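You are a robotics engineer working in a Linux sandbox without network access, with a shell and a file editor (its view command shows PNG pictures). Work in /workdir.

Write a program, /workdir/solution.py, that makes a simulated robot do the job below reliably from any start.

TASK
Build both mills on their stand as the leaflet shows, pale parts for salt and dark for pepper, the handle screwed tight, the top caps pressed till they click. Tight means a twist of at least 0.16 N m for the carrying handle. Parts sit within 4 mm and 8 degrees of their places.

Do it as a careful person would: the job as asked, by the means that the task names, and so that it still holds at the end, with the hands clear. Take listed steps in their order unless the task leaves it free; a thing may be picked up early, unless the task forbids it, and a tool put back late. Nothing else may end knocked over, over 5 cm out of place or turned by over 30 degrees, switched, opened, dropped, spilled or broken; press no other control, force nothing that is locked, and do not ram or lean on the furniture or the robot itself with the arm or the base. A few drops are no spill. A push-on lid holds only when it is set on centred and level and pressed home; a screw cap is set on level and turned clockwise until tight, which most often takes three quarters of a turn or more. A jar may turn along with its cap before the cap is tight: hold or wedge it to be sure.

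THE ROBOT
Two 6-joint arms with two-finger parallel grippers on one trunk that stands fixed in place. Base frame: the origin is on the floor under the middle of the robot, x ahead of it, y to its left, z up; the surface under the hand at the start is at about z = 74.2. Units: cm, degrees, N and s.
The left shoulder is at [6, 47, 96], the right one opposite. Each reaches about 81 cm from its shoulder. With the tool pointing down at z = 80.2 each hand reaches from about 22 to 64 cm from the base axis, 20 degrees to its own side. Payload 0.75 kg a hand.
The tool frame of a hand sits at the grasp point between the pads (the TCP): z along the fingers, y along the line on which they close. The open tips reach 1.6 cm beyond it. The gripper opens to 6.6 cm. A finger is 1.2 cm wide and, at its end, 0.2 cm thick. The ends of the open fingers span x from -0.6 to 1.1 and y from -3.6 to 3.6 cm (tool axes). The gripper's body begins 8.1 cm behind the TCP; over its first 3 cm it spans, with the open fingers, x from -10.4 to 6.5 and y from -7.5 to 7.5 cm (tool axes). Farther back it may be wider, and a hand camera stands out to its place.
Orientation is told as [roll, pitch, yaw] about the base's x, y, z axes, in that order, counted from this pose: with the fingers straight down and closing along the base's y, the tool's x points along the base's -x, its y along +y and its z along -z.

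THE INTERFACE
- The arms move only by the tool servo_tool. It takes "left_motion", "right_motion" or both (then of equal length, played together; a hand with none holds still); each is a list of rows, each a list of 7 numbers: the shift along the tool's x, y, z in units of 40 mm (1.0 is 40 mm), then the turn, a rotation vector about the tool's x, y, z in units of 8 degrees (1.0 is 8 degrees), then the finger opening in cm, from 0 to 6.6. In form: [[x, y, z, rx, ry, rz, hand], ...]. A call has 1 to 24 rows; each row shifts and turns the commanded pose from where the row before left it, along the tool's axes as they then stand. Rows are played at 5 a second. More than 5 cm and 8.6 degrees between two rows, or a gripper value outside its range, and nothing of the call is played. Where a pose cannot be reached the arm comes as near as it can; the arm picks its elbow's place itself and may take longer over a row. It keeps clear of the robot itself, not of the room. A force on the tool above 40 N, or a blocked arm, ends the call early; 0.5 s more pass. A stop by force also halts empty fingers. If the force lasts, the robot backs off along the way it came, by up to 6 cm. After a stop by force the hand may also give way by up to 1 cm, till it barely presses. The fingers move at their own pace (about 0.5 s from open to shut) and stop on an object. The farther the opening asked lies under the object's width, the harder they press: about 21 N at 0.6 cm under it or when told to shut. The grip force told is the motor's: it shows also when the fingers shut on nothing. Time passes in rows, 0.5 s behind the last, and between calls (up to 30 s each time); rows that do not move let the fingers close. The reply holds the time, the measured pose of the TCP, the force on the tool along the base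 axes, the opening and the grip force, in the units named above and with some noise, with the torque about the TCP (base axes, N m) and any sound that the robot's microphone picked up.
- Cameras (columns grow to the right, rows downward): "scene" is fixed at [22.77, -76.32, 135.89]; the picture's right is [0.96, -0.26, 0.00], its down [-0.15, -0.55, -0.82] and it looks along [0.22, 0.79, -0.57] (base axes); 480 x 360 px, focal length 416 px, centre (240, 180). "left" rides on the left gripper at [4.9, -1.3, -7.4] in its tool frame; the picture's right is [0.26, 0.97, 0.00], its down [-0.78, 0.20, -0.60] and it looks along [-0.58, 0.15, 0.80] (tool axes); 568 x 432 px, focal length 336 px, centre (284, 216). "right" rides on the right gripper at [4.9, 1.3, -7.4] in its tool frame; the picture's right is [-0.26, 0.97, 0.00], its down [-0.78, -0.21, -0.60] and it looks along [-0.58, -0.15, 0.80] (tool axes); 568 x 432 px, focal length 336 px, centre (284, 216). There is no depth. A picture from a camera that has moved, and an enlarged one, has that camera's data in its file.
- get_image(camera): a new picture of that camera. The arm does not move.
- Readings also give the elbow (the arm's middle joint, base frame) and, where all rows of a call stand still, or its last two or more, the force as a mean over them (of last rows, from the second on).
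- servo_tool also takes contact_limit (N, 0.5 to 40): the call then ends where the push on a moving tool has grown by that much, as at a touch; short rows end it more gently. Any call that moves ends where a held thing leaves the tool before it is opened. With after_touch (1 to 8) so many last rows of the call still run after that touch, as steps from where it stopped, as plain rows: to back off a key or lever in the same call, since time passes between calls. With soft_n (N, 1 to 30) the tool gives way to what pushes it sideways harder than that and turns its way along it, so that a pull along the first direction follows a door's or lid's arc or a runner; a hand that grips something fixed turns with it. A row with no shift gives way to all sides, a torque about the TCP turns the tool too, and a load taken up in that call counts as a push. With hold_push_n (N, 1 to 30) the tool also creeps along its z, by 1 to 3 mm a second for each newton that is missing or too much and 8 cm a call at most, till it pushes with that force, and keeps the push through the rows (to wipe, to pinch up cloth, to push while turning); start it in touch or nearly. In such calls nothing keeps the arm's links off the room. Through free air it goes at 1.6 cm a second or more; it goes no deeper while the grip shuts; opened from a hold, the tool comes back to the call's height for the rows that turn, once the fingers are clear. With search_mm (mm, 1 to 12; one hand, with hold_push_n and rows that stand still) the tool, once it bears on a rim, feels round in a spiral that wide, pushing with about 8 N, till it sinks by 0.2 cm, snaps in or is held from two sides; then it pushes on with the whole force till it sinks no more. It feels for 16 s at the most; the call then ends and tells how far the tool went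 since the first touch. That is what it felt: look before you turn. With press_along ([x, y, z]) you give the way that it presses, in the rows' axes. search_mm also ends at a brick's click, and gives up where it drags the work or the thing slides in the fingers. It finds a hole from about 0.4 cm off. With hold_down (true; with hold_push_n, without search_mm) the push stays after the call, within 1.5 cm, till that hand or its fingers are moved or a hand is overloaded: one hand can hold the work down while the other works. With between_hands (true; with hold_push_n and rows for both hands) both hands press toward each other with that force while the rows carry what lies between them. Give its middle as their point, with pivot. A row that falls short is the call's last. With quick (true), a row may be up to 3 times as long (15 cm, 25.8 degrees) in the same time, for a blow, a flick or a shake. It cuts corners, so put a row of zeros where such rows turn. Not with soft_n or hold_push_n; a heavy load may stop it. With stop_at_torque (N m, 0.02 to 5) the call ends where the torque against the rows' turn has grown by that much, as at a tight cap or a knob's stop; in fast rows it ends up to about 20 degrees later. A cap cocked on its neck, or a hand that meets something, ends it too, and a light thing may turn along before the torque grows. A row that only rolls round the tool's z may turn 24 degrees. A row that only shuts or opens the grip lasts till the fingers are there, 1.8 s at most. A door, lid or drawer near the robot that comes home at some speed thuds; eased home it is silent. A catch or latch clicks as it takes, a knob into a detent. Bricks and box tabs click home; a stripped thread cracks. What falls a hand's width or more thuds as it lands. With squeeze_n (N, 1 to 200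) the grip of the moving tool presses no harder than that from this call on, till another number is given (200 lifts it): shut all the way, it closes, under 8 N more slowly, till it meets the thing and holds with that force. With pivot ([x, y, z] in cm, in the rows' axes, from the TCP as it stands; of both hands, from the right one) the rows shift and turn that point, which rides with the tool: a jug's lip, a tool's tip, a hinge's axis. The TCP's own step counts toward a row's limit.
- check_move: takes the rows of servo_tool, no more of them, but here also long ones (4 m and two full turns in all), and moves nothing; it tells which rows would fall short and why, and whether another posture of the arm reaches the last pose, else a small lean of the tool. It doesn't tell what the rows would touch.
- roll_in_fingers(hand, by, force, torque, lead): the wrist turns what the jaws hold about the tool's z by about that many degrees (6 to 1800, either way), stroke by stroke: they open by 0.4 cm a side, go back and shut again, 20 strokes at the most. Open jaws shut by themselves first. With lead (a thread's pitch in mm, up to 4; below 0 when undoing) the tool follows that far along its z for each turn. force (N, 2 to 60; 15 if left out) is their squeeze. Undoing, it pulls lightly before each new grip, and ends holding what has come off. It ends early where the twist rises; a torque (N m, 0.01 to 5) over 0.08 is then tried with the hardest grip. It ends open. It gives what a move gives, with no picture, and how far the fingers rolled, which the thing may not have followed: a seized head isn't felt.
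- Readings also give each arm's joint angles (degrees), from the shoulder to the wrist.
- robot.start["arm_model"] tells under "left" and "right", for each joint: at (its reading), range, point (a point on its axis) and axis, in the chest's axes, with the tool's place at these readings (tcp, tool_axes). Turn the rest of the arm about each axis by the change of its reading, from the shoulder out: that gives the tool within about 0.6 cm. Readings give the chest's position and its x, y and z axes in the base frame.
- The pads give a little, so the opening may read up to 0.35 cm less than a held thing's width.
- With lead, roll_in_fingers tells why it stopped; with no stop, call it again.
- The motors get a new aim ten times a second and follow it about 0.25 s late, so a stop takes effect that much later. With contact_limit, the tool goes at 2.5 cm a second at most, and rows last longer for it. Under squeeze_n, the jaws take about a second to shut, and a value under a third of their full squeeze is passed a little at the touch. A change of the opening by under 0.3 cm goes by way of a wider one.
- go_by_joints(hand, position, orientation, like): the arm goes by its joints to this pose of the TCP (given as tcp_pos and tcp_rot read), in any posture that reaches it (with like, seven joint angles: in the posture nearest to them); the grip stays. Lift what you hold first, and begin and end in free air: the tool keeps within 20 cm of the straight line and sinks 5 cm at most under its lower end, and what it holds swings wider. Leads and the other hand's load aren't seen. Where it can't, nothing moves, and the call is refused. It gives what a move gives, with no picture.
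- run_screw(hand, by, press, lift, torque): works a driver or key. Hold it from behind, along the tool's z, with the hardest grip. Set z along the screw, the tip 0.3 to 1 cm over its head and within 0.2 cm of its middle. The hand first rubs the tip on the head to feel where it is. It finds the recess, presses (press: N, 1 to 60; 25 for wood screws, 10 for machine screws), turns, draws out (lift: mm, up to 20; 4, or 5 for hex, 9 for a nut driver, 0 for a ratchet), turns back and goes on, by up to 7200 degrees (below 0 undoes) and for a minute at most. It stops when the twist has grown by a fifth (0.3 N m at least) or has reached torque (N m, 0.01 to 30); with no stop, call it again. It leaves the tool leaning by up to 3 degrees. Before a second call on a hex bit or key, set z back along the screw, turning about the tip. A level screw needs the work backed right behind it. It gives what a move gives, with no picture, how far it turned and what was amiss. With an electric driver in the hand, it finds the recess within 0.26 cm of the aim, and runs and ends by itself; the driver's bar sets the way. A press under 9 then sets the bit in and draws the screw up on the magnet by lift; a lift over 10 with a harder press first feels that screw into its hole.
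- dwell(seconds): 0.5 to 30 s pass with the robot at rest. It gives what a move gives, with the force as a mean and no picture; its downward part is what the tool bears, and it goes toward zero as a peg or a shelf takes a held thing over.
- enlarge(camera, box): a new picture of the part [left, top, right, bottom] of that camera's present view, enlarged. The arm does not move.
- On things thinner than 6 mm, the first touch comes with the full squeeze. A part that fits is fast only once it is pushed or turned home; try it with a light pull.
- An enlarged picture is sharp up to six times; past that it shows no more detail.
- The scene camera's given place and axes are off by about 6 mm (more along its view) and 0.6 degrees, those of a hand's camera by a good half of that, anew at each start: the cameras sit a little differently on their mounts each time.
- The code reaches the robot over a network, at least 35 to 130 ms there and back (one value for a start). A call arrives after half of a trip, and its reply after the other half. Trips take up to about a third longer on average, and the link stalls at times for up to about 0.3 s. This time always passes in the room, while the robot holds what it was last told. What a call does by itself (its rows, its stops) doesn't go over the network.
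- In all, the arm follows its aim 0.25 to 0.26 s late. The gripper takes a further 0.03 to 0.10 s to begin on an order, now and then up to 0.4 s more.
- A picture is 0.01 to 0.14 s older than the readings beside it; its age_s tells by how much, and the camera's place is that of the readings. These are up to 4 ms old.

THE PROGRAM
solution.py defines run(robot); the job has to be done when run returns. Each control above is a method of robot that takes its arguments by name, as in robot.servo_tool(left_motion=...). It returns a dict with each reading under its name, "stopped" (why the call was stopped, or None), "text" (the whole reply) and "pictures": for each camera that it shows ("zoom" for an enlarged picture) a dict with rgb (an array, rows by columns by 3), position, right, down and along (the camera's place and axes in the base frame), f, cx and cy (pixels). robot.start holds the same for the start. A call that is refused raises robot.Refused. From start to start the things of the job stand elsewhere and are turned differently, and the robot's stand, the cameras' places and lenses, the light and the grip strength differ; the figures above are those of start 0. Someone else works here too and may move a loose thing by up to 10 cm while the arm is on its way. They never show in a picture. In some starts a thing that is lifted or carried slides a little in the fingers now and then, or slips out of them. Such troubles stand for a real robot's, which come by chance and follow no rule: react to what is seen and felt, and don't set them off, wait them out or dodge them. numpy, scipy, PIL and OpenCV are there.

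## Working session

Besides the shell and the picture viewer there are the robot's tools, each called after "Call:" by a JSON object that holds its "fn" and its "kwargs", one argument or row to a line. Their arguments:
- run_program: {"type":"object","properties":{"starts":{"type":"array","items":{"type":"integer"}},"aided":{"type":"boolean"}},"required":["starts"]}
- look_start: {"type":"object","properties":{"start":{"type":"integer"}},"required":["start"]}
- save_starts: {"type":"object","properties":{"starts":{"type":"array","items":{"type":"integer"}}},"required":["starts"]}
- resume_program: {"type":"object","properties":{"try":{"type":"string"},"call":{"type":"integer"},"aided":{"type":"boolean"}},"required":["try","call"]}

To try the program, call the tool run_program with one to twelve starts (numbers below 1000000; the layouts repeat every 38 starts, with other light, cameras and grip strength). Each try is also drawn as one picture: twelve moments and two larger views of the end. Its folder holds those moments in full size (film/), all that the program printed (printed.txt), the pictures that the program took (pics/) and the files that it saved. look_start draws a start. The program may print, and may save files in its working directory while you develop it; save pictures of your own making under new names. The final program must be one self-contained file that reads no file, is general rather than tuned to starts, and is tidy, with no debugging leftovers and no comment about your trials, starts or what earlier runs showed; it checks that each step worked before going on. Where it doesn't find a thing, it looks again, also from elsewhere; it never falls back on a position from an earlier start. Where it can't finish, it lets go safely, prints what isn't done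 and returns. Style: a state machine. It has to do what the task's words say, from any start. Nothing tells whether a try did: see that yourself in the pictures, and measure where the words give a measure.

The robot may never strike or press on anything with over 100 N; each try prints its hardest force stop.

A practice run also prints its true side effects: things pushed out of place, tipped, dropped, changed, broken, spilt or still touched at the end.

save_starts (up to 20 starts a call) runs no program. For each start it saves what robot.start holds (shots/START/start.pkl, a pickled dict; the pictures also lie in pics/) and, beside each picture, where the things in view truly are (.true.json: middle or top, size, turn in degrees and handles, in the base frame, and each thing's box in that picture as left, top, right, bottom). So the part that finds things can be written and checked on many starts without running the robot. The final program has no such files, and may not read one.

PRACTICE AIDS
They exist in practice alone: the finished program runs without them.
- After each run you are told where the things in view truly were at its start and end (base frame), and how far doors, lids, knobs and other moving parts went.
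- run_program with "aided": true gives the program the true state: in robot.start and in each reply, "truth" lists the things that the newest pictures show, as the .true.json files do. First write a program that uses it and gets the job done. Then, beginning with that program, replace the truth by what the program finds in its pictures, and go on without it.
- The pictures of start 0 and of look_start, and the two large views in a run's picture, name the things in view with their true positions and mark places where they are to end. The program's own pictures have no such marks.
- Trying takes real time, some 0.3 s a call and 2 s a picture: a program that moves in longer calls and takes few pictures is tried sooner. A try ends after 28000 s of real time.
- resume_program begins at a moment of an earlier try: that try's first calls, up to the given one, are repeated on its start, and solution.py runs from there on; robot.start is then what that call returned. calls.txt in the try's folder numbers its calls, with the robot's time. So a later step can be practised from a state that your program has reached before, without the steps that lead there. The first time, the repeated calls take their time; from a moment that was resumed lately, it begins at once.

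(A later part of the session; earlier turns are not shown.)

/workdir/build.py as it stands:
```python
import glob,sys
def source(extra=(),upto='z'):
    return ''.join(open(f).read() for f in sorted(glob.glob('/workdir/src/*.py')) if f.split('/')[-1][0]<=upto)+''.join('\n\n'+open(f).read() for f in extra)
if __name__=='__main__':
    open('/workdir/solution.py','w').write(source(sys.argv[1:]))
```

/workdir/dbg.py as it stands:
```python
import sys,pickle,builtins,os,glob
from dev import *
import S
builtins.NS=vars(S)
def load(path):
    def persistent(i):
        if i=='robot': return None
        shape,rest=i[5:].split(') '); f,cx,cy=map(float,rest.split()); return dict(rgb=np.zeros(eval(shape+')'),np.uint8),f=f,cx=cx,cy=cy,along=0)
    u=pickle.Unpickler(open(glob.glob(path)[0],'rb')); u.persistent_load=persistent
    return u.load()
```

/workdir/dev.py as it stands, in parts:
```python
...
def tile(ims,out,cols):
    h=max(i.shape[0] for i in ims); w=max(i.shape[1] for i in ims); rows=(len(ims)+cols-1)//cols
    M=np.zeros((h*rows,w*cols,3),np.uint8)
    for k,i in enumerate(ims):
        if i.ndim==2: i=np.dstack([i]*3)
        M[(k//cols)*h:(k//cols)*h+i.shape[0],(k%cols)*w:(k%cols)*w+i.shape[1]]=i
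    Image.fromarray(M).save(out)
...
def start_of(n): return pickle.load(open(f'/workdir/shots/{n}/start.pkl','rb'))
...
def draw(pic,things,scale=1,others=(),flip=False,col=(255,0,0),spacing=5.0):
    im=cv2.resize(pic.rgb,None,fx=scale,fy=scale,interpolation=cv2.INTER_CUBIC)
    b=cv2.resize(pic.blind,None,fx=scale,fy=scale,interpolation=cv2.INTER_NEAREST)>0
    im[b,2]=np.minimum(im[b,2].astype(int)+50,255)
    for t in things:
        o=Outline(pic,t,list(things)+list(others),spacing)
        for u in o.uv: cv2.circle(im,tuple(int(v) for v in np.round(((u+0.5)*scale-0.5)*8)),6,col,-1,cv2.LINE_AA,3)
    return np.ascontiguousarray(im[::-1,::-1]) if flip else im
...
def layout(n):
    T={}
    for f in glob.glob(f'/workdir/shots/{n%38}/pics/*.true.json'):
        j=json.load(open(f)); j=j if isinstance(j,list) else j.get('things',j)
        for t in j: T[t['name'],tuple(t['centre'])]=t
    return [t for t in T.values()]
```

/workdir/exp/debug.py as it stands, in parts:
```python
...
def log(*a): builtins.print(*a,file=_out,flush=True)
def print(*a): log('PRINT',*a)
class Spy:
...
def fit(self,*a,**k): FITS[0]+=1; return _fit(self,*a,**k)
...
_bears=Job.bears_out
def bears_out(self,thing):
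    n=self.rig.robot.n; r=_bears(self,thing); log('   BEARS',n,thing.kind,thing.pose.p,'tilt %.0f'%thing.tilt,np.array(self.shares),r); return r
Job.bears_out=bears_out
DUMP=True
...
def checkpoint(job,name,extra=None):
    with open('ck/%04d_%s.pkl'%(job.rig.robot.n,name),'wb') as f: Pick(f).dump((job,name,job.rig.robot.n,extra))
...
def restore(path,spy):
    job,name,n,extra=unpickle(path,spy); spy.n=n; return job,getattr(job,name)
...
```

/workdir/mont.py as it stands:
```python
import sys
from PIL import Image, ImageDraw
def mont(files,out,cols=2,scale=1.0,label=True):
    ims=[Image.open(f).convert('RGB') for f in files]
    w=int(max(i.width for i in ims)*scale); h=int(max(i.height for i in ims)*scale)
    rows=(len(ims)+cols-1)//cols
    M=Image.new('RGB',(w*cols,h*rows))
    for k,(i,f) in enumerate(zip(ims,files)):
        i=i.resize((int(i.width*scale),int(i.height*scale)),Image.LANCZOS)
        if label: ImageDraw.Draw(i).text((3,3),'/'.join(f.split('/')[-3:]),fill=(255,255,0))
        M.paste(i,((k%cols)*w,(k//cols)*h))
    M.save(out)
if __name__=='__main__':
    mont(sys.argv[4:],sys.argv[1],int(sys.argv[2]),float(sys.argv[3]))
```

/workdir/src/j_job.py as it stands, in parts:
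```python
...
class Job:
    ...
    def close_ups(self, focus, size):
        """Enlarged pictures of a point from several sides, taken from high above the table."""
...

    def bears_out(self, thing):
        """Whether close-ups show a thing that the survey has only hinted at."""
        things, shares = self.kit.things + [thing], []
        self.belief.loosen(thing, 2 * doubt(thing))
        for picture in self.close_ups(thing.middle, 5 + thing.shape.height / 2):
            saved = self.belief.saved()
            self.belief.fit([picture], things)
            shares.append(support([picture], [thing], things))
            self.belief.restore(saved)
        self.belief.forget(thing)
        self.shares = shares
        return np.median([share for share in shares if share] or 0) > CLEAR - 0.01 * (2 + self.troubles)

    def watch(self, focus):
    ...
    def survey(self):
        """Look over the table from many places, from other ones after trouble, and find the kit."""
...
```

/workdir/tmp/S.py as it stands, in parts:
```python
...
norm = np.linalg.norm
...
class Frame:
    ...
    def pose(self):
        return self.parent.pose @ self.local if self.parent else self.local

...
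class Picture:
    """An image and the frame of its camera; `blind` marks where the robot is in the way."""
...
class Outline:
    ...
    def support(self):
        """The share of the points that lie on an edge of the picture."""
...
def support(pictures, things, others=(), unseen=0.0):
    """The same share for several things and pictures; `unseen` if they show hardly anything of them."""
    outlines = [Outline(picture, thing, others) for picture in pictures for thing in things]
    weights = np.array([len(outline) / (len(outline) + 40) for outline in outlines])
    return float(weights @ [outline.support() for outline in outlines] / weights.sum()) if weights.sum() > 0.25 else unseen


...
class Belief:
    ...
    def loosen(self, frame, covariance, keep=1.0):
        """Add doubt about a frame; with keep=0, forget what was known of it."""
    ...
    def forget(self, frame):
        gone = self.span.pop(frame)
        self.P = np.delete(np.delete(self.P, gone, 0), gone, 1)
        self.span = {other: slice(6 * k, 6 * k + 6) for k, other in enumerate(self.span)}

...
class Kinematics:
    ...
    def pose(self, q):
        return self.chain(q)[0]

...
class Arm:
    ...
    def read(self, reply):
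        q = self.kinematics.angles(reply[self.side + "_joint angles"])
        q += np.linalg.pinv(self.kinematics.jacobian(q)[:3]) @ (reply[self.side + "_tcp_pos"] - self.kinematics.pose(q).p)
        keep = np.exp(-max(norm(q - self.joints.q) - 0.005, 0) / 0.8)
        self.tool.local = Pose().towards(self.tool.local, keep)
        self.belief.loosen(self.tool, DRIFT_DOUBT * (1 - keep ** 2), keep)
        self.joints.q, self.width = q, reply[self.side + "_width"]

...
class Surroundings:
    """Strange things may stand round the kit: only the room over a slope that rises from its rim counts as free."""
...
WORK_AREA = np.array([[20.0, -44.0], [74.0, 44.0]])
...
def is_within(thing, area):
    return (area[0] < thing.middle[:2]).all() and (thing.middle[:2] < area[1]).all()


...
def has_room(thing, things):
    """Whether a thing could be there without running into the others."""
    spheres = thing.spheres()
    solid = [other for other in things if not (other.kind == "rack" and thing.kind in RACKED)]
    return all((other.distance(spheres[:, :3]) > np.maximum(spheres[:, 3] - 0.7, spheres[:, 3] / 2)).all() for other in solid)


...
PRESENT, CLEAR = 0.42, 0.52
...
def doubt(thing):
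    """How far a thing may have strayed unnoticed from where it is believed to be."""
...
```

```bash
cd /workdir && cat > t49.py <<'E'
from dbg import *
for n in range(38):
    s=start_of(n); p=s['pictures']['scene']
    st=[t for t in layout(n) if t['name'].endswith('stand')]
    print(n,np.array(p['position']),np.array(p['along']),st[0]['centre'] if st else None, s['right_tcp_pos'])
E
python3 t49.py; O=runs/029_start14/ov; ls $O | head -3; python3 mont.py m1.png 2 1.2 $O/00*_s00.jpg $O/00*_s01.jpg $O/00*_s02.jpg $O/00*_s03.jpg
```

```text
0 [ 22.77 -76.32 135.89] [ 0.22  0.79 -0.57] [49.2, -5.5, 76.1] [37.67, -23.21, 98.22]
1 [ 40.76 -77.5  135.12] [ 0.03  0.8  -0.6 ] [45.8, -7.3, 76.1] [33.26, -25.39, 108.98]
2 [ 36.82  65.14 149.25] [-0.02 -0.71 -0.71] [44.3, -0.5, 76.1] [32.83, -13.19, 105.26]
3 [ 34.77 -75.68 140.3 ] [ 0.11  0.78 -0.61] [49.2, -5.5, 76.1] [33.44, -11.62, 102.39]
4 [ 24.21  64.39 152.16] [ 0.18 -0.65 -0.73] [49.2, 4.5, 76.1] [27.65, -8.81, 105.57]
5 [  8.66 -94.72 162.94] [ 0.34  0.7  -0.63] [48.9, -3.8, 76.1] [27.05, -10.49, 106.12]
6 [ 24.7   73.65 136.62] [ 0.12 -0.81 -0.58] [44.0, 1.7, 76.1] [33.67, -10.92, 103.33]
7 [ 22.94  55.97 150.47] [ 0.19 -0.68 -0.71] [49.5, -6.6, 76.1] [37.65, -27.17, 98.65]
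8 [ 15.98 -22.5  170.29] [ 0.27  0.15 -0.95] [50.2, -9.6, 76.1] [44.15, -40.43, 105.1]
9 [ 16.46  55.13 153.7 ] [ 0.26 -0.6  -0.76] [50.5, 4.8, 76.1] [36.91, -19.67, 99.07]
10 [  30.5  -106.1   160.41] [ 0.15  0.79 -0.6 ] [46.8, -4.5, 76.1] [42.86, -23.17, 99.28]
11 [ 27.77 -70.58 146.2 ] [ 0.2   0.71 -0.67] [47.1, -4.7, 76.1] [31.93, -15.3, 103.2]
12 [ 19.4  -67.14 148.81] [ 0.25  0.67 -0.7 ] [48.2, -5.4, 76.1] [35.78, -21.65, 102.29]
13 [ 15.64  60.7  140.69] [ 0.38 -0.68 -0.62] [48.4, -4.1, 76.1] [31.27, -16.66, 108.77]
14 [  9.01 -70.22 138.68] [ 0.45  0.65 -0.61] [50.3, -3.3, 76.1] [37.55, -23.5, 106.23]
15 [ 34.91 -77.72 134.27] [ 0.1   0.83 -0.55] [49.8, -3.8, 76.1] [36.86, -19.71, 99.41]
16 [-19.68  52.75 138.82] [ 0.63 -0.54 -0.55] [48.5, 6.3, 76.1] [33.94, -10.07, 100.89]
17 [ 29.03 -70.01 136.5 ] [ 0.24  0.8  -0.55] [50.3, 0.6, 76.1] [34.31, -8.77, 100.2]
18 [ 21.16  56.14 150.82] [ 0.23 -0.66 -0.71] [49.3, -5.5, 76.1] [31.36, -16.47, 106.45]
19 [ 26.7  -69.07 145.99] [ 0.18  0.71 -0.68] [48.3, -5.9, 76.1] [30.52, -18.02, 108.42]
20 [ 18.45 -53.47 148.08] [ 0.27  0.67 -0.69] [50.3, 9.6, 76.1] [28.42, -5.51, 104.68]
21 [ 11.93  62.24 144.3 ] [ 0.28 -0.72 -0.64] [49.2, -5.5, 76.1] [37.63, -18.23, 100.87]
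22 [ 45.   -59.03 140.22] [ 0.02  0.8  -0.6 ] [51.3, 10.3, 76.1] [27.97, -7.74, 104.75]
23 [ 15.02  78.64 137.32] [ 0.29 -0.77 -0.57] [51.3, 9.1, 76.1] [35.18, -3.67, 97.64]
24 [ 19.29  59.81 145.95] [ 0.29 -0.69 -0.66] [48.1, -5.6, 76.1] [35.89, -21.49, 100.7]
25 [ 22.31 -65.94 146.71] [ 0.27  0.66 -0.7 ] [49.2, -5.5, 76.1] [37.44, -18.64, 99.46]
26 [ 19.76 -56.58 154.04] [ 0.21  0.58 -0.79] [49.2, -5.5, 76.1] [32.99, -12.79, 98.54]
27 [ 21.16 -64.47 140.66] [ 0.29  0.72 -0.63] [48.3, 0.0, 76.1] [26.6, -11.57, 107.19]
28 [ 34.14  52.2  156.46] [ 0.05 -0.63 -0.77] [49.3, -5.5, 76.1] [35.5, -22.18, 106.55]
29 [ 16.88  49.96 148.75] [ 0.25 -0.65 -0.72] [47.6, -6.9, 76.1] [37.9, -27.69, 103.49]
30 [ 16.25 -62.69 147.37] [ 0.28  0.67 -0.69] [50.0, -4.0, 76.1] [31.25, -16.73, 105.72]
31 [ 30.16 -75.06 145.45] [ 0.17  0.71 -0.68] [49.2, -10.5, 76.1] [39.05, -30.44, 102.38]
32 [ 30.26 -72.17 149.42] [ 0.22  0.68 -0.7 ] [49.2, -5.5, 76.1] [32.49, -14.15, 103.58]
33 [ 13.14  69.34 133.52] [ 0.25 -0.79 -0.56] [46.7, 1.6, 76.1] [36.85, -19.7, 98.39]
34 [ 25.45  60.05 145.9 ] [ 0.17 -0.72 -0.68] [50.5, -6.5, 76.1] [44.37, -26.79, 97.92]
35 [ 30.41 -72.81 135.25] [ 0.15  0.8  -0.58] [49.2, -5.5, 76.1] [36.9, -19.57, 97.92]
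36 [ 28.51  51.67 154.05] [ 0.13 -0.65 -0.75] [49.2, -5.5, 76.1] [31.55, -16.05, 105.13]
37 [ 31.48 -52.12 149.71] [ 0.2   0.65 -0.73] [48.1, 4.5, 76.1] [27.91, -7.82, 105.34]
0040_s00.jpg
0040_s01.jpg
0040_s02.jpg
```

View /workdir/m1.png

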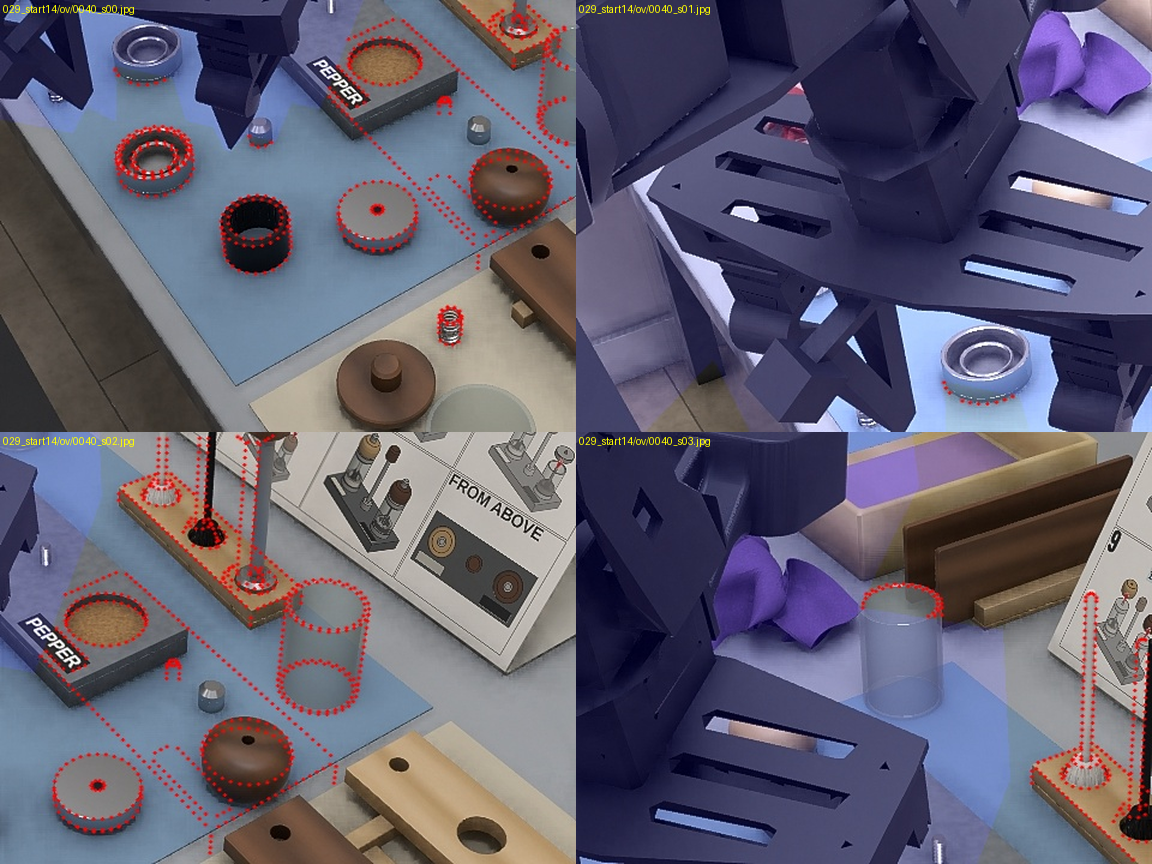

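```bash
cd /workdir && cat > t50.py <<'E'
from dbg import *
import sys
def files_between(run,a,b):
    files=sorted(glob.glob('runs/%s/pics/*.png'%run),key=lambda f:int(f.split('/')[-1].split('_')[0]))[3:]
    calls=[int(l.split()[0]) for l in open('runs/%s/calls.txt'%run) if l.split()[-1] in('get_image','enlarge')]
    return [f for f,c in zip(files,calls) if a<c<=b]
if __name__=='__main__':
    import mont
    mont.mont(files_between(sys.argv[1],int(sys.argv[2]),int(sys.argv[3])),'m1.png',4,0.7)
E
python3 t50.py 029_start8 55 72; sed -n 28,44p runs/029_start8/out.txt | cut -c1-900 | grep -v play; cat exp/r30.py
```

```text
   BEARS 40 spindle [60.98 -4.02 74.75] tilt 0 [0.65 0.63 0.64 0.66 0.7  0.63 0.62] True
   BEARS 55 barrel [58.58 12.19 74.15] tilt 0 [0.49 0.56 0.46 0.38 0.34 0.4  0.49] False
   FOUND 40 stand(50.2,-9.7,0.0) 0.73/0.0 rack(60.5,-10.0,0.0) 0.77/0.0 head(53.5,-28.7,0.1) 0.83/4.3 cap(40.3,-17.0,0.0) 0.76/4.8 head(51.1,6.4,0.1) 0.79/4.9 collar(42.5,11.1,-0.0) 0.72/4.9 collar(42.2,-30.5,-0.0) 0.70/4.9 cap(30.5,-22.8,0.0) 0.72/4.8 ring(34.5,9.9,0.0) 0.66/5.1 handle(59.1,-20.8,0.1) 0.77/4.4 ring(33.8,-28.1,0.0) 0.67/4.0 spring(29.5,-14.1,0.0) 0.63/4.9 spring(34.9,1.3,-0.0) 0.64/4.9 foot(35.0,-15.5,-0.1) 0.59/5.0 foot(37.6,-5.2,-0.1) 0.59/4.8 barrel(61.7,-30.8,0.0) 0.68/5.0 spindle(60.5,-10.0,0.6) 0.69/4.0 spindle(61.1,-4.0,0.5) 0.66/5.2
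70 choose ('handle', None) t=128 real=317 cpu=50
   plan right handle [ 59.15 -20.76  74.22] lean 35 heading 26  []
70 approach ('handle', None) t=128 real=319 cpu=51
_search=search; ALL=[]
def search(pictures,kind,*a,**k):
    f=_search(pictures,kind,*a,**k); ALL.append((pictures,kind,f)); return f
def run(robot):
    job=Job(Spy(robot)); job.survey(); kit=job.kit; kit.surroundings=Surroundings(); pics=ALL[-1][0]
    true=list(kit.loose); todo=[]
    for _,kind,f in list(ALL):
        if kind in('spring','cap'): todo+=[x for x in f if has_room(x.thing,[t for t in kit.things if t.kind!=kind]) and is_within(x.thing,WORK_AREA)][:4]
        if kind in('barrel','spindle','foot'): todo+=[x for x in f if has_room(x.thing,[t for t in kit.things if t.kind!=kind and t.kind!='rack']) and is_within(x.thing,WORK_AREA)][1:3]
    todo+=[x for x in _search(pics,'spring',lying('spring'),np.array([[62.,-12],[74,12]]),kit.things)][:2]
    todo+=[x for x in _search(pics,'spring',lying('spring'),np.array([[30.,-44],[54,-32]]),kit.things)][:2]
    for x in todo:
        real=[t for t in true if t.kind==x.thing.kind and norm(t.pose.p-x.thing.pose.p)<1 and x.thing.tilt<45]
        kit.loose=[t for t in true if t not in real]
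        try: r=job.bears_out(x.thing); log('TEST',x.thing.kind,'TRUE ' if real else 'false','%.2f'%x.score,x.thing.pose.p[:2].round(0),'L'*int(x.thing.tilt>45),np.array(job.shares),'%.2f'%np.mean(sorted(job.shares)[-3:]))
        except Trouble as e: log('TEST trouble',e)
```

View /workdir/m1.png

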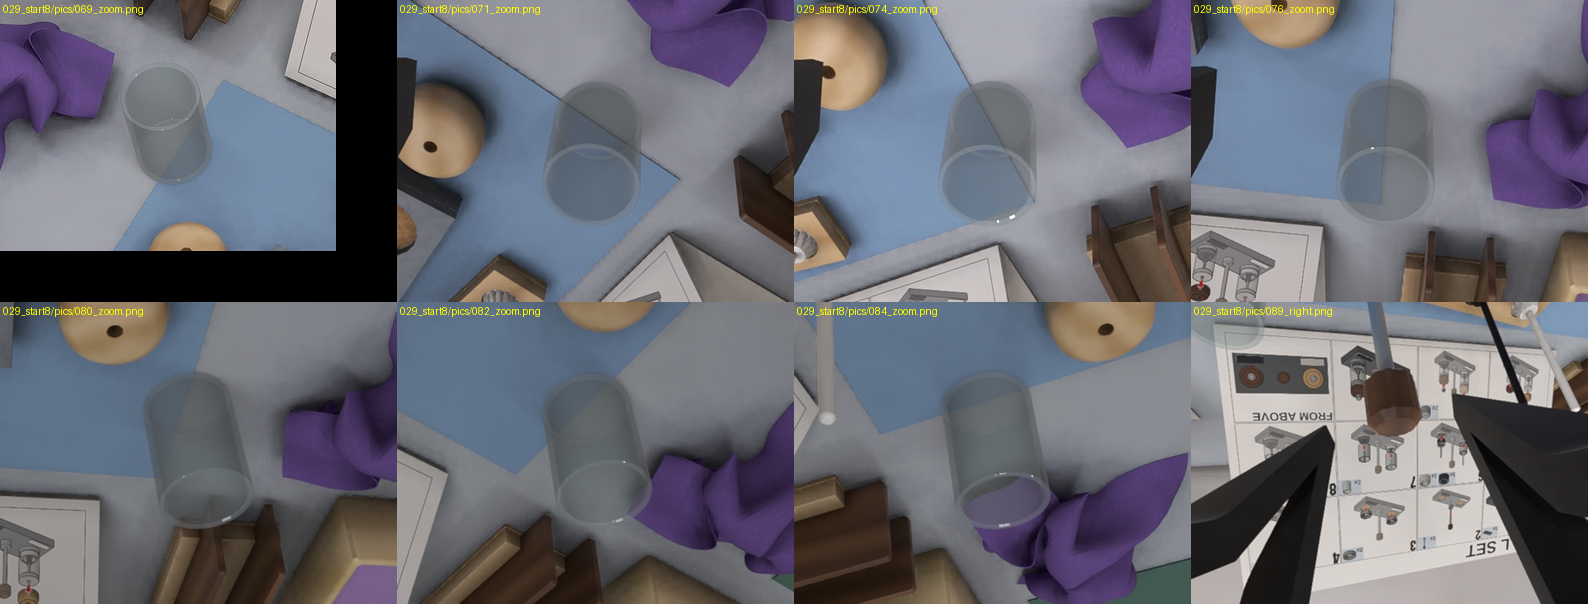

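```bash
cd /workdir && python3 - <<'E'
import re
def sub(path,a,b,n=1):
    s=open(path).read(); assert s.count(a)>=1,(path,a); open(path,'w').write(s.replace(a,b) if n==0 else s.replace(a,b,n))
sub('src/j_job.py','''    def bears_out(self, thing):
        """Whether close-ups show a thing that the survey has only hinted at."""
        things, shares = self.kit.things + [thing], []
        self.belief.loosen(thing, 2 * doubt(thing))
        for picture in self.close_ups(thing.middle, 5 + thing.shape.height / 2):
            saved = self.belief.saved()
            self.belief.fit([picture], things)
            shares.append(support([picture], [thing], things))
            self.belief.restore(saved)
        self.belief.forget(thing)
        self.shares = shares
        return np.median([share for share in shares if share] or 0) > CLEAR - 0.01 * (2 + self.troubles)
''','''    def likeness(self, picture, thing):
        """How well a picture can be made to show a thing; the belief stays as it is."""
        things, saved = self.kit.things + [thing], self.belief.saved()
        self.belief.fit([picture], things)
        share = support([picture], [thing], things)
        self.belief.restore(saved)
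        return share

    def bears_out(self, thing):
        """Whether close-ups show a thing that the survey has only hinted at."""
        self.belief.loosen(thing, 2 * doubt(thing))
        shares = [self.likeness(picture, thing) for picture in self.close_ups(thing.middle, 5 + thing.shape.height / 2)]
        self.belief.forget(thing)
        return np.median([share for share in shares if share] or 0) > CLEAR - 0.01 * (2 + self.troubles)
''')
sub('exp/debug.py','''    n=self.rig.robot.n; r=_bears(self,thing); log('   BEARS',n,thing.kind,thing.pose.p,'tilt %.0f'%thing.tilt,np.array(self.shares),r); return r
''','''    n=self.rig.robot.n; SH.clear(); r=_bears(self,thing); log('   BEARS',n,thing.kind,thing.pose.p,'tilt %.0f'%thing.tilt,np.array(SH),r); return r
SH=[]; _like=Job.likeness
def likeness(self,picture,thing):
    p=picture; checkpoint(self,'like',(cv2.imencode('.png',p.rgb)[1],p.f,p.centre,p.camera,cv2.imencode('.png',p.blind)[1],thing))
    SH.append(_like(self,picture,thing)); return SH[-1]
Job.likeness=likeness
''')
E
cat > exp/r31.py <<'E'
_search=search; ALL=[]
def search(pictures,kind,*a,**k):
    f=_search(pictures,kind,*a,**k); ALL.append((pictures,kind,f)); return f
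def run(robot):
    job=Job(Spy(robot)); job.survey(); kit=job.kit; kit.surroundings=Surroundings()
    true=list(kit.loose); todo=[]
    for _,kind,f in list(ALL):
        if kind in('barrel',): todo+=[x for x in f if has_room(x.thing,[t for t in kit.things if t.kind!=kind and t.kind!='rack']) and is_within(x.thing,WORK_AREA)][:4]
    for x in todo:
        real=[t for t in true if t.kind==x.thing.kind and norm(t.pose.p-x.thing.pose.p)<1 and x.thing.tilt<45]
        kit.loose=[t for t in true if t not in real]
        try: r=job.bears_out(x.thing); log('TEST',x.thing.kind,'%.2f'%x.score,x.thing.pose.p[:2].round(0))
        except Trouble as e: log('TEST trouble',e)
E
ls runs | tail -14; grep -h TEST runs/028*/out.txt | cut -c1-150; python3 build.py exp/debug.py exp/r31.py
```

```text
027_start37
028_start18
028_start30
028_start34
029_start10
029_start11
029_start13
029_start14
029_start16
029_start17
029_start18
029_start20
029_start34
029_start8
TEST foot TRUE  0.21 [ 38. -13.]  [0.   0.66 0.65 0.59 0.62 0.66 0.66] 0.66
TEST spindle TRUE  0.17 [61.  0.]  [0.72] 0.72
TEST spindle false 0.06 [27.  3.]  [0.29 0.16 0.16 0.14 0.17 0.17 0.13] 0.21
TEST spring TRUE  0.24 [31.  5.]  [0.   0.65 0.6  0.61 0.69 0.74 0.71] 0.71
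TEST spring TRUE  0.12 [67. 16.]  [0.67 0.59 0.66 0.63] 0.66
TEST spring false 0.08 [ 35. -33.]  [0.27 0.33 0.34 0.33] 0.33
TEST barrel TRUE  0.19 [61. 13.]  [0.74 0.69 0.69 0.71] 0.71
TEST barrel false 0.09 [ 35. -42.]  [0.49 0.44 0.42 0.5 ] 0.47
TEST cap TRUE  0.25 [ 30. -20.]  [0.9  0.86 0.85 0.83 0.84 0.85] 0.87
TEST cap TRUE  0.23 [30. -5.]  [0.   0.87 0.87 0.88 0.84 0.86 0.8 ] 0.87
TEST cap false 0.13 [ 35. -33.]  [0.43 0.39 0.3  0.31] 0.37
TEST spring false 0.21 [63.  1.] L [0.39 0.63 0.  ] 0.34
TEST spring false 0.10 [73.  9.] L [0.36] 0.36
TEST spring false 0.16 [ 34. -42.] L [0.28 0.22 0.27 0.3 ] 0.28
TEST spring false 0.16 [ 34. -33.] L [0.55 0.28 0.3  0.34] 0.40
TEST foot TRUE  0.19 [38. -2.]  [0.   0.65 0.61 0.6  0.59 0.65 0.6 ] 0.63
TEST spindle TRUE  0.14 [62. -1.]  [0.65] 0.65
TEST spindle false 0.05 [ 73. -18.]  [0.29] 0.29
TEST spring TRUE  0.20 [30. 10.]  [0.   0.75 0.66 0.61 0.68 0.7  0.72] 0.72
TEST spring TRUE  0.12 [ 63. -28.]  [0.52 0.58 0.52 0.59] 0.56
TEST spring false 0.09 [ 58. -38.]  [0.18 0.18 0.19 0.19] 0.19
TEST spring false 0.08 [ 36. -32.]  [0.43 0.29 0.32 0.33] 0.36
TEST barrel TRUE  0.16 [63.  8.]  [0.66 0.64 0.66] 0.65
TEST barrel false 0.13 [ 35. -42.]  [0.   0.36 0.4  0.47] 0.41
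TEST cap TRUE  0.30 [ 32. -13.]  [0.   0.83 0.83 0.77 0.8  0.85 0.79] 0.84
TEST cap TRUE  0.25 [45. 12.]  [0.   0.8  0.79 0.84 0.84 0.82] 0.83
TEST cap false 0.08 [66. 31.]  [0.23 0.23 0.23 0.24] 0.23
TEST cap false 0.08 [ 36. -33.]  [0.49 0.39 0.41 0.31] 0.43
TEST spring false 0.18 [62.  1.] L [0.   0.47 0.  ] 0.16
TEST spring false 0.13 [62.  1.] L [0.   0.67 0.79] 0.48
TEST spring false 0.18 [ 35. -42.] L [0.   0.24 0.22 0.3 ] 0.25
TEST spring false 0.16 [ 34. -44.] L [0.   0.18 0.07 0.06] 0.10
TEST foot TRUE  0.20 [35. -9.]  [0.   0.65 0.61 0.59 0.59 0.62 0.62] 0.63
TEST spindle TRUE  0.17 [60. -1.]  [0.78 0.66] 0.72
TEST spindle false 0.04 [ 74. -19.]  [0.3] 0.30
TEST spring TRUE  0.25 [42. -4.]  [0.69 0.69 0.59 0.61 0.65 0.64 0.77] 0.72
TEST spring TRUE  0.16 [64.  5.]  [0.66 0.66] 0.66
TEST spring false 0.08 [ 58. -38.]  [0.25 0.21 0.21 0.19] 0.22
TEST spring false 0.07 [ 36. -33.]  [0.35 0.3  0.31 0.33] 0.33
TEST barrel TRUE  0.18 [64. 11.]  [0.7  0.71 0.72] 0.71
TEST barrel false 0.10 [ 35. -42.]  [0.5  0.41 0.34 0.49] 0.47
TEST cap TRUE  0.30 [ 33. -15.]  [0.   0.86 0.86 0.84 0.86 0.84 0.8 ] 0.86
TEST cap TRUE  0.28 [30. -8.]  [0.   0.85 0.86 0.84 0.83 0.84 0.8 ] 0.85
TEST cap false 0.11 [ 35. -33.]  [0.41 0.29 0.41 0.41] 0.41
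TEST spring false 0.12 [73. -6.] L [0.43] 0.43
TEST spring false 0.10 [64.  6.] L [0.42 0.45] 0.44
TEST spring false 0.17 [ 35. -33.] L [0.   0.26 0.31 0.44] 0.34
TEST spring false 0.16 [ 34. -42.] L [0.38 0.24 0.26 0.28] 0.31
```

Call:
{"fn": "run_program", "kwargs": {
  "starts": [8,14,34]
}}

```text
start 8: the program ran to its end; ended at 182 s after 93 calls; force stops 0; side effects: none; picture: runs/030_start8/film.png
truly, at the start (base frame, cm): mill stand middle [50.2, -9.6, 76.1], turned -88.0 degrees; mill foot middle [37.6, -5.2, 75.0], turned -112.0 degrees; salt spindle middle [60.9, -3.9, 81.5], turned -95.0 degrees; mill spring middle [34.9, 1.2, 75.1], turned -155.0 degrees; grinding ring middle [34.4, 9.8, 75.6], turned -107.0 degrees; mill barrel middle [58.4, 12.2, 77.6], turned 2.0 degrees; guide collar middle [42.4, 11.1, 75.0], turned 11.0 degrees; salt head middle [50.9, 6.4, 75.7], turned 175.0 degrees; mill foot middle [35.0, -15.5, 75.0], turned -90.0 degrees; pepper spindle middle [60.3, -9.9, 81.5], turned -95.0 degrees; grinding ring middle [33.9, -28.0, 75.6], turned -88.0 degrees; mill barrel middle [61.7, -30.6, 77.6], turned -93.0 degrees; guide collar middle [42.3, -30.3, 75.0], turned -99.0 degrees; pepper head middle [53.4, -28.5, 75.7], turned -76.0 degrees; carrying handle middle [59.1, -20.6, 82.4], turned 50.0 degrees; top cap middle [40.3, -17.0, 75.0], turned 41.0 degrees
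truly, at the end (base frame, cm): mill stand middle [50.2, -9.6, 76.1], turned -88.0 degrees; mill foot middle [37.6, -5.2, 75.0], turned -112.0 degrees; salt spindle middle [60.9, -3.9, 81.5], turned -95.0 degrees; mill spring middle [34.9, 1.2, 75.1], turned -155.0 degrees; grinding ring middle [34.4, 9.8, 75.6], turned -107.0 degrees; mill barrel middle [58.4, 12.2, 77.6], turned 2.0 degrees; guide collar middle [42.4, 11.1, 75.0], turned 11.0 degrees; salt head middle [50.9, 6.4, 75.7], turned 175.0 degrees; mill foot middle [35.0, -15.5, 75.0], turned -90.0 degrees; pepper spindle middle [60.3, -9.9, 81.5], turned -95.0 degrees; mill spring middle [29.6, -14.1, 75.1], turned 154.0 degrees; grinding ring middle [33.9, -28.0, 75.6], turned -88.0 degrees; mill barrel middle [61.7, -30.6, 77.6], turned -93.0 degrees; guide collar middle [42.3, -30.3, 75.0], turned -99.0 degrees; pepper head middle [53.4, -28.5, 75.7], turned -76.0 degrees; carrying handle middle [59.1, -20.6, 82.4], turned 50.0 degrees

start 14: the program ran to its end; ended at 551 s after 345 calls; force stops 0; side effects: none; picture: runs/030_start14/film.png
truly, at the start (base frame, cm): mill stand middle [50.3, -3.3, 76.1], turned -90.0 degrees; mill foot middle [37.6, 1.9, 75.0], turned -61.0 degrees; salt spindle middle [63.0, -0.6, 81.5], turned -93.0 degrees; mill spring middle [30.2, 2.1, 75.1], turned 119.0 degrees; grinding ring middle [31.9, 17.0, 75.5], turned 131.0 degrees; mill barrel middle [59.9, 14.9, 77.6], turned 55.0 degrees; guide collar middle [40.7, 16.5, 75.0], turned -52.0 degrees; salt head middle [50.1, 14.1, 75.7], turned -10.0 degrees; mill foot middle [32.7, -8.9, 75.0], turned 136.0 degrees; pepper spindle middle [62.7, -6.6, 81.5], turned -93.0 degrees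; mill spring middle [41.0, -31.9, 75.1], turned 78.0 degrees; grinding ring middle [34.9, -19.1, 75.6], turned 169.0 degrees; mill barrel middle [60.1, -21.8, 77.6], turned 129.0 degrees; guide collar middle [42.5, -22.0, 75.0], turned -90.0 degrees; pepper head middle [51.1, -25.3, 75.7], turned -177.0 degrees; carrying handle middle [62.3, -12.6, 83.0], turned -93.0 degrees
truly, at the end (base frame, cm): mill stand middle [50.3, -3.3, 76.1], turned -90.0 degrees; mill foot middle [37.6, 1.9, 75.0], turned -61.0 degrees; salt spindle middle [63.0, -0.6, 81.5], turned -93.0 degrees; mill spring middle [30.2, 2.1, 75.1], turned 119.0 degrees; mill barrel middle [59.9, 14.9, 77.6], turned 55.0 degrees; guide collar middle [40.7, 16.5, 75.0], turned -52.0 degrees; salt head middle [50.1, 14.1, 75.7], turned -10.0 degrees; mill foot middle [32.7, -8.9, 75.0], turned 136.0 degrees; pepper spindle middle [62.7, -6.6, 81.5], turned -93.0 degrees; mill spring middle [41.0, -31.9, 75.1], turned 78.0 degrees; grinding ring middle [34.9, -19.1, 75.6], turned 169.0 degrees; mill barrel middle [60.1, -21.8, 77.6], turned 129.0 degrees; guide collar middle [42.5, -22.0, 75.0], turned -90.0 degrees; pepper head middle [51.1, -25.3, 75.7], turned -177.0 degrees; carrying handle middle [62.3, -12.6, 83.0], turned -93.0 degrees; top cap middle [53.3, -19.2, 75.0], turned 152.0 degrees

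start 34: the program ran to its end; ended at 175 s after 87 calls; force stops 0; side effects: none; picture: runs/030_start34/film.png
truly, at the start (base frame, cm): mill stand middle [50.5, -6.5, 76.1], turned -93.0 degrees; mill foot middle [33.0, 2.6, 75.0], turned 91.0 degrees; salt spindle middle [59.8, -0.6, 81.5], turned -91.0 degrees; mill spring middle [63.5, 4.7, 75.1], turned 125.0 degrees; grinding ring middle [32.6, 17.6, 75.5], turned -77.0 degrees; mill barrel middle [63.9, 11.0, 77.6], turned 88.0 degrees; guide collar middle [46.3, 9.4, 75.0], turned -88.0 degrees; salt head middle [45.4, 19.6, 75.6], turned 4.0 degrees; mill foot middle [35.3, -8.8, 75.0], turned -98.0 degrees; pepper spindle middle [59.7, -6.6, 81.5], turned -91.0 degrees; mill spring middle [41.5, -4.2, 75.1], turned 59.0 degrees; grinding ring middle [34.4, -22.9, 75.6], turned -112.0 degrees; mill barrel middle [62.1, -19.6, 77.6], turned -93.0 degrees; guide collar middle [43.5, -24.5, 75.0], turned -163.0 degrees; pepper head middle [52.5, -23.2, 75.7], turned 152.0 degrees; carrying handle middle [64.6, -13.5, 82.4], turned -106.0 degrees
truly, at the end (base frame, cm): mill stand middle [50.5, -6.5, 76.1], turned -93.0 degrees; mill foot middle [33.0, 2.6, 75.0], turned 91.0 degrees; salt spindle middle [59.8, -0.6, 81.5], turned -91.0 degrees; mill spring middle [63.5, 4.7, 75.1], turned 125.0 degrees; grinding ring middle [32.6, 17.6, 75.5], turned -77.0 degrees; mill barrel middle [63.9, 11.0, 77.6], turned 88.0 degrees; guide collar middle [46.3, 9.4, 75.0], turned -88.0 degrees; salt head middle [45.4, 19.6, 75.6], turned 4.0 degrees; mill foot middle [35.3, -8.8, 75.0], turned -98.0 degrees; pepper spindle middle [59.7, -6.6, 81.5], turned -91.0 degrees; mill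 spring middle [41.5, -4.2, 75.1], turned 59.0 degrees; grinding ring middle [34.4, -22.9, 75.6], turned -112.0 degrees; mill barrel middle [62.1, -19.6, 77.6], turned -93.0 degrees; guide collar middle [43.5, -24.5, 75.0], turned -163.0 degrees; pepper head middle [52.5, -23.2, 75.7], turned 152.0 degrees; carrying handle middle [64.6, -13.5, 82.4], turned -106.0 degrees
```

```bash
cd /workdir && cat > t51.py <<'E'
from dbg import *
import collections,sys,pickle
from multiprocessing import Pool
def one(f):
    job,name,n,(rgb,foc,c,cam,blind,thing)=load(f)
    p=Picture(dict(rgb=cv2.imdecode(rgb,1),f=foc,cx=c[0]+.5,cy=c[1]+.5),cam); p.blind=cv2.imdecode(blind,0)
    start=int(f.split('start')[1].split('/')[0])
    real=any(t['name'].endswith(thing.kind) and norm(np.array(t['centre'])-thing.middle)<1.2 for t in layout(start))
    key=(start,thing.kind,tuple(thing.pose.p[:2].round(0)),real)
    things=job.kit.things+[thing]; S.EDGE=0.016
    job.belief.fit([p],things); r=[]
    for e in (0.016,0.011,0.008,0.0055,0.004):
        S.EDGE=e; r.append(support([p],[thing],things)*thing.shape.clarity)
    return key,r
if __name__=='__main__':
    R=collections.defaultdict(list)
    with Pool(4) as P:
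        for k,r in P.map(one,sorted(glob.glob('runs/030_*/ck/*_like.pkl'))): 
            if r[0]: R[k].append(r)
    for k in sorted(R,key=lambda k:(k[1],k[3])): print(k[0],k[1],np.array(k[2]),k[3],len(R[k]),np.median(R[k],0))
E
nproc; time python3 t51.py
```

```text
2
14 barrel [ 33. -40.] False 8 [0.09 0.12 0.14 0.17 0.2 ]
14 barrel [ 59. -21.] False 5 [0.49 0.55 0.59 0.63 0.66]
14 barrel [ 33. -42.] False 8 [0.21 0.22 0.24 0.25 0.27]
34 barrel [ 35. -42.] False 4 [0.3  0.33 0.35 0.37 0.39]
14 barrel [59. 15.] True 14 [0.51 0.58 0.63 0.67 0.69]
14 barrel [ 59. -22.] True 5 [0.53 0.61 0.66 0.7  0.73]
34 barrel [64. 11.] True 6 [0.51 0.58 0.63 0.68 0.7 ]
34 barrel [ 62. -20.] True 5 [0.53 0.6  0.65 0.68 0.7 ]
8 barrel [59. 12.] True 14 [0.34 0.38 0.41 0.43 0.45]
8 barrel [ 62. -31.] True 4 [0.51 0.58 0.63 0.66 0.68]
14 cap [ 39. -10.] False 7 [0.85 0.88 0.89 0.9  0.91]
14 cap [28.  2.] False 6 [0.49 0.52 0.55 0.57 0.59]
14 cap [ 56. -39.] False 4 [0.12 0.14 0.16 0.2  0.24]
14 cap [ 40. -32.] False 5 [0.52 0.55 0.56 0.58 0.59]
14 collar [ 41. -22.] False 7 [0.72 0.74 0.75 0.76 0.76]
14 collar [40. 17.] True 6 [0.75 0.77 0.78 0.79 0.79]
14 foot [31. -9.] False 7 [0.58 0.6  0.6  0.61 0.61]
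14 foot [36.  2.] False 7 [0.57 0.58 0.59 0.59 0.6 ]
14 handle [ 60. -12.] False 5 [0.71 0.73 0.74 0.74 0.75]
14 head [ 35. -33.] False 5 [0.4  0.41 0.43 0.44 0.45]
14 head [49. 14.] True 6 [0.78 0.8  0.81 0.81 0.82]
14 ring [ 34. -19.] False 7 [0.75 0.76 0.77 0.77 0.77]
14 ring [31. 17.] True 6 [0.59 0.61 0.62 0.63 0.63]
14 spindle [61. -6.] False 7 [0.64 0.64 0.64 0.65 0.65]
14 spindle [61.  0.] False 7 [0.57 0.61 0.63 0.65 0.66]
8 spindle [61. -4.] True 7 [0.63 0.67 0.7  0.72 0.73]
14 spring [72. -1.] False 7 [0.36 0.38 0.4  0.41 0.42]
34 spring [64.  5.] True 7 [0.66 0.69 0.7  0.71 0.72]
real	0m26.550s
user	0m50.417s
sys	0m1.801s
```

```bash
cd /workdir && cat > t52.py <<'E'
from dbg import *
ims=[]
for f in sorted(glob.glob('runs/030_start8/ck/*_like.pkl'))[7:14]:
    job,name,n,(rgb,foc,c,cam,blind,thing)=load(f)
    p=Picture(dict(rgb=cv2.imdecode(rgb,1),f=foc,cx=c[0]+.5,cy=c[1]+.5),cam); p.blind=cv2.imdecode(blind,0)
    things=job.kit.things+[thing]; b=thing.pose.p
    job.belief.fit([p],things); print(thing.pose.p,thing.pose.p-b,support([p],[thing],things),p.f)
    p.rgb=np.clip((p.rgb.astype(float)-70)*2.5,0,255).astype(np.uint8)
    h,w=p.rgb.shape[:2]
    ims.append(draw(p,things,2,spacing=7)[h-260:h+260,w-190:w+190])
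tile(ims,'m1.png',4)
E
python3 t52.py
```

```text
[58.49 12.02 74.15] [-0.03 -0.17 -0.  ] 0.49898479665254797 2231.1
[58.46 12.25 74.13] [-0.05  0.07 -0.02] 0.5802917571483895 960.0
[58.49 12.21 74.14] [-0.03  0.03 -0.01] 0.4620683229537992 957.5
[58.31 12.16 74.14] [-0.21 -0.02 -0.01] 0.38761902112097224 964.4
[58.33 12.09 74.14] [-0.18 -0.09 -0.01] 0.3375763919435922 1216.4
[58.5  11.99 74.15] [-0.02 -0.2  -0.  ] 0.39737689070592763 1072.7
[58.57 12.07 74.14] [ 0.05 -0.11 -0.01] 0.4831377652204212 1210.4
```

View /workdir/m1.png

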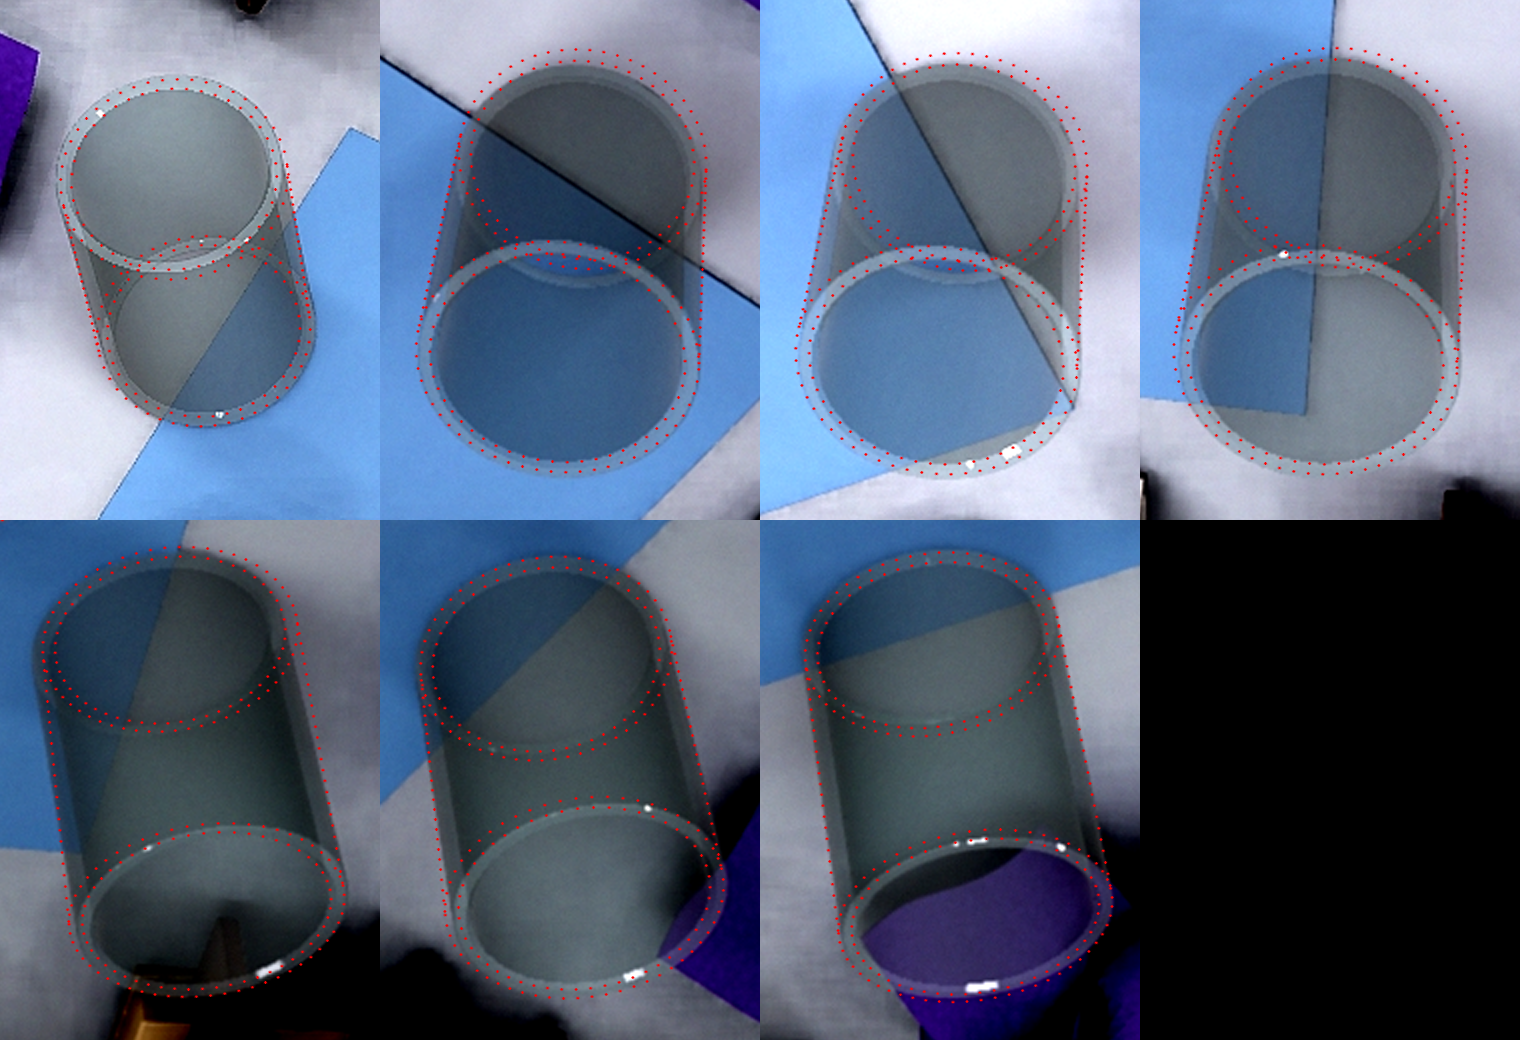

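```bash
cd /workdir && cat > t53.py <<'E'
from dbg import *
for n in range(38):
    print(n,[(t['name'].split()[-1],t['centre'][:2],t['tilt'],t['foot_top_z'][0]) for t in layout(n) if (t['tilt']>0.5 and 'head' not in t['name']) or t['foot_top_z'][0]<74.1 and 'head' not in t['name']])
E
python3 t53.py | cut -c1-250
```

```text
0 []
1 [('ring', [35.1, 19.2], 0, 74.0), ('barrel', [54.9, 19.5], 0, 74.0)]
2 [('foot', [41.9, 24.7], 0, 74.0), ('ring', [31.2, 22.2], 4, 74.0)]
3 [('spring', [65.3, -10.5], 12, 73.9)]
4 [('ring', [34.8, 28.7], 2, 74.0)]
5 []
6 [('ring', [30.3, 23.6], 2, 74.0), ('barrel', [54.0, 22.0], 3, 73.9)]
7 [('ring', [63.6, 16.1], 4, 74.0)]
8 [('barrel', [58.4, 12.2], 3, 74.0)]
9 [('collar', [43.5, 26.9], 4, 73.9), ('barrel', [65.8, -11.7], 3, 74.0)]
10 [('barrel', [53.7, 18.7], 2, 74.0), ('spring', [35.0, -27.9], 10, 74.0)]
11 []
12 [('spindle', [65.7, -0.2], 3, 74.7), ('spindle', [65.7, -6.2], 3, 74.7)]
13 [('spring', [41.0, -28.2], 5, 74.0)]
14 [('ring', [31.9, 17.0], 4, 73.9)]
15 []
16 [('barrel', [51.1, 30.7], 0, 74.0)]
17 [('spring', [31.4, 23.3], 0, 74.0), ('ring', [60.7, 23.2], 3, 74.0)]
18 [('spring', [66.8, 15.7], 0, 74.0), ('collar', [40.5, 17.5], 3, 73.9)]
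19 [('spring', [39.3, 19.8], 0, 74.0), ('ring', [33.8, 18.4], 2, 74.0), ('barrel', [51.0, 20.3], 0, 74.0)]
20 [('ring', [32.3, 36.7], 0, 74.0)]
21 [('ring', [31.6, 18.7], 2, 74.0), ('barrel', [61.6, 19.9], 0, 74.0)]
22 [('ring', [32.5, 32.5], 3, 73.9), ('barrel', [59.5, 32.1], 3, 73.9)]
23 [('ring', [35.2, 33.2], 2, 74.0)]
24 [('collar', [40.8, 17.9], 3, 73.9)]
25 [('collar', [48.5, 20.8], 0, 74.0)]
26 [('ring', [32.7, 17.5], 3, 73.9)]
27 [('spring', [32.3, 24.1], 0, 74.0), ('collar', [52.6, 22.4], 3, 73.9)]
28 [('ring', [32.4, 17.0], 4, 74.0), ('barrel', [57.3, 17.0], 3, 74.0)]
29 [('spindle', [65.8, -0.4], 3, 74.7), ('collar', [47.4, 20.2], 0, 74.0), ('spindle', [65.9, -6.4], 3, 74.7)]
30 [('ring', [35.1, 19.0], 0, 74.0), ('collar', [43.7, 17.3], 4, 74.0), ('spring', [63.0, -28.1], 8, 74.0)]
31 []
32 [('spring', [62.3, 19.6], 0, 74.0)]
33 [('spring', [45.2, 25.9], 0, 74.0), ('ring', [28.3, 24.3], 0, 74.0)]
34 [('ring', [32.6, 17.6], 3, 74.0)]
35 [('spring', [28.9, 20.6], 0, 74.0), ('barrel', [49.5, 21.1], 0, 74.0)]
36 []
37 [('collar', [47.8, 30.3], 0, 74.0)]
```

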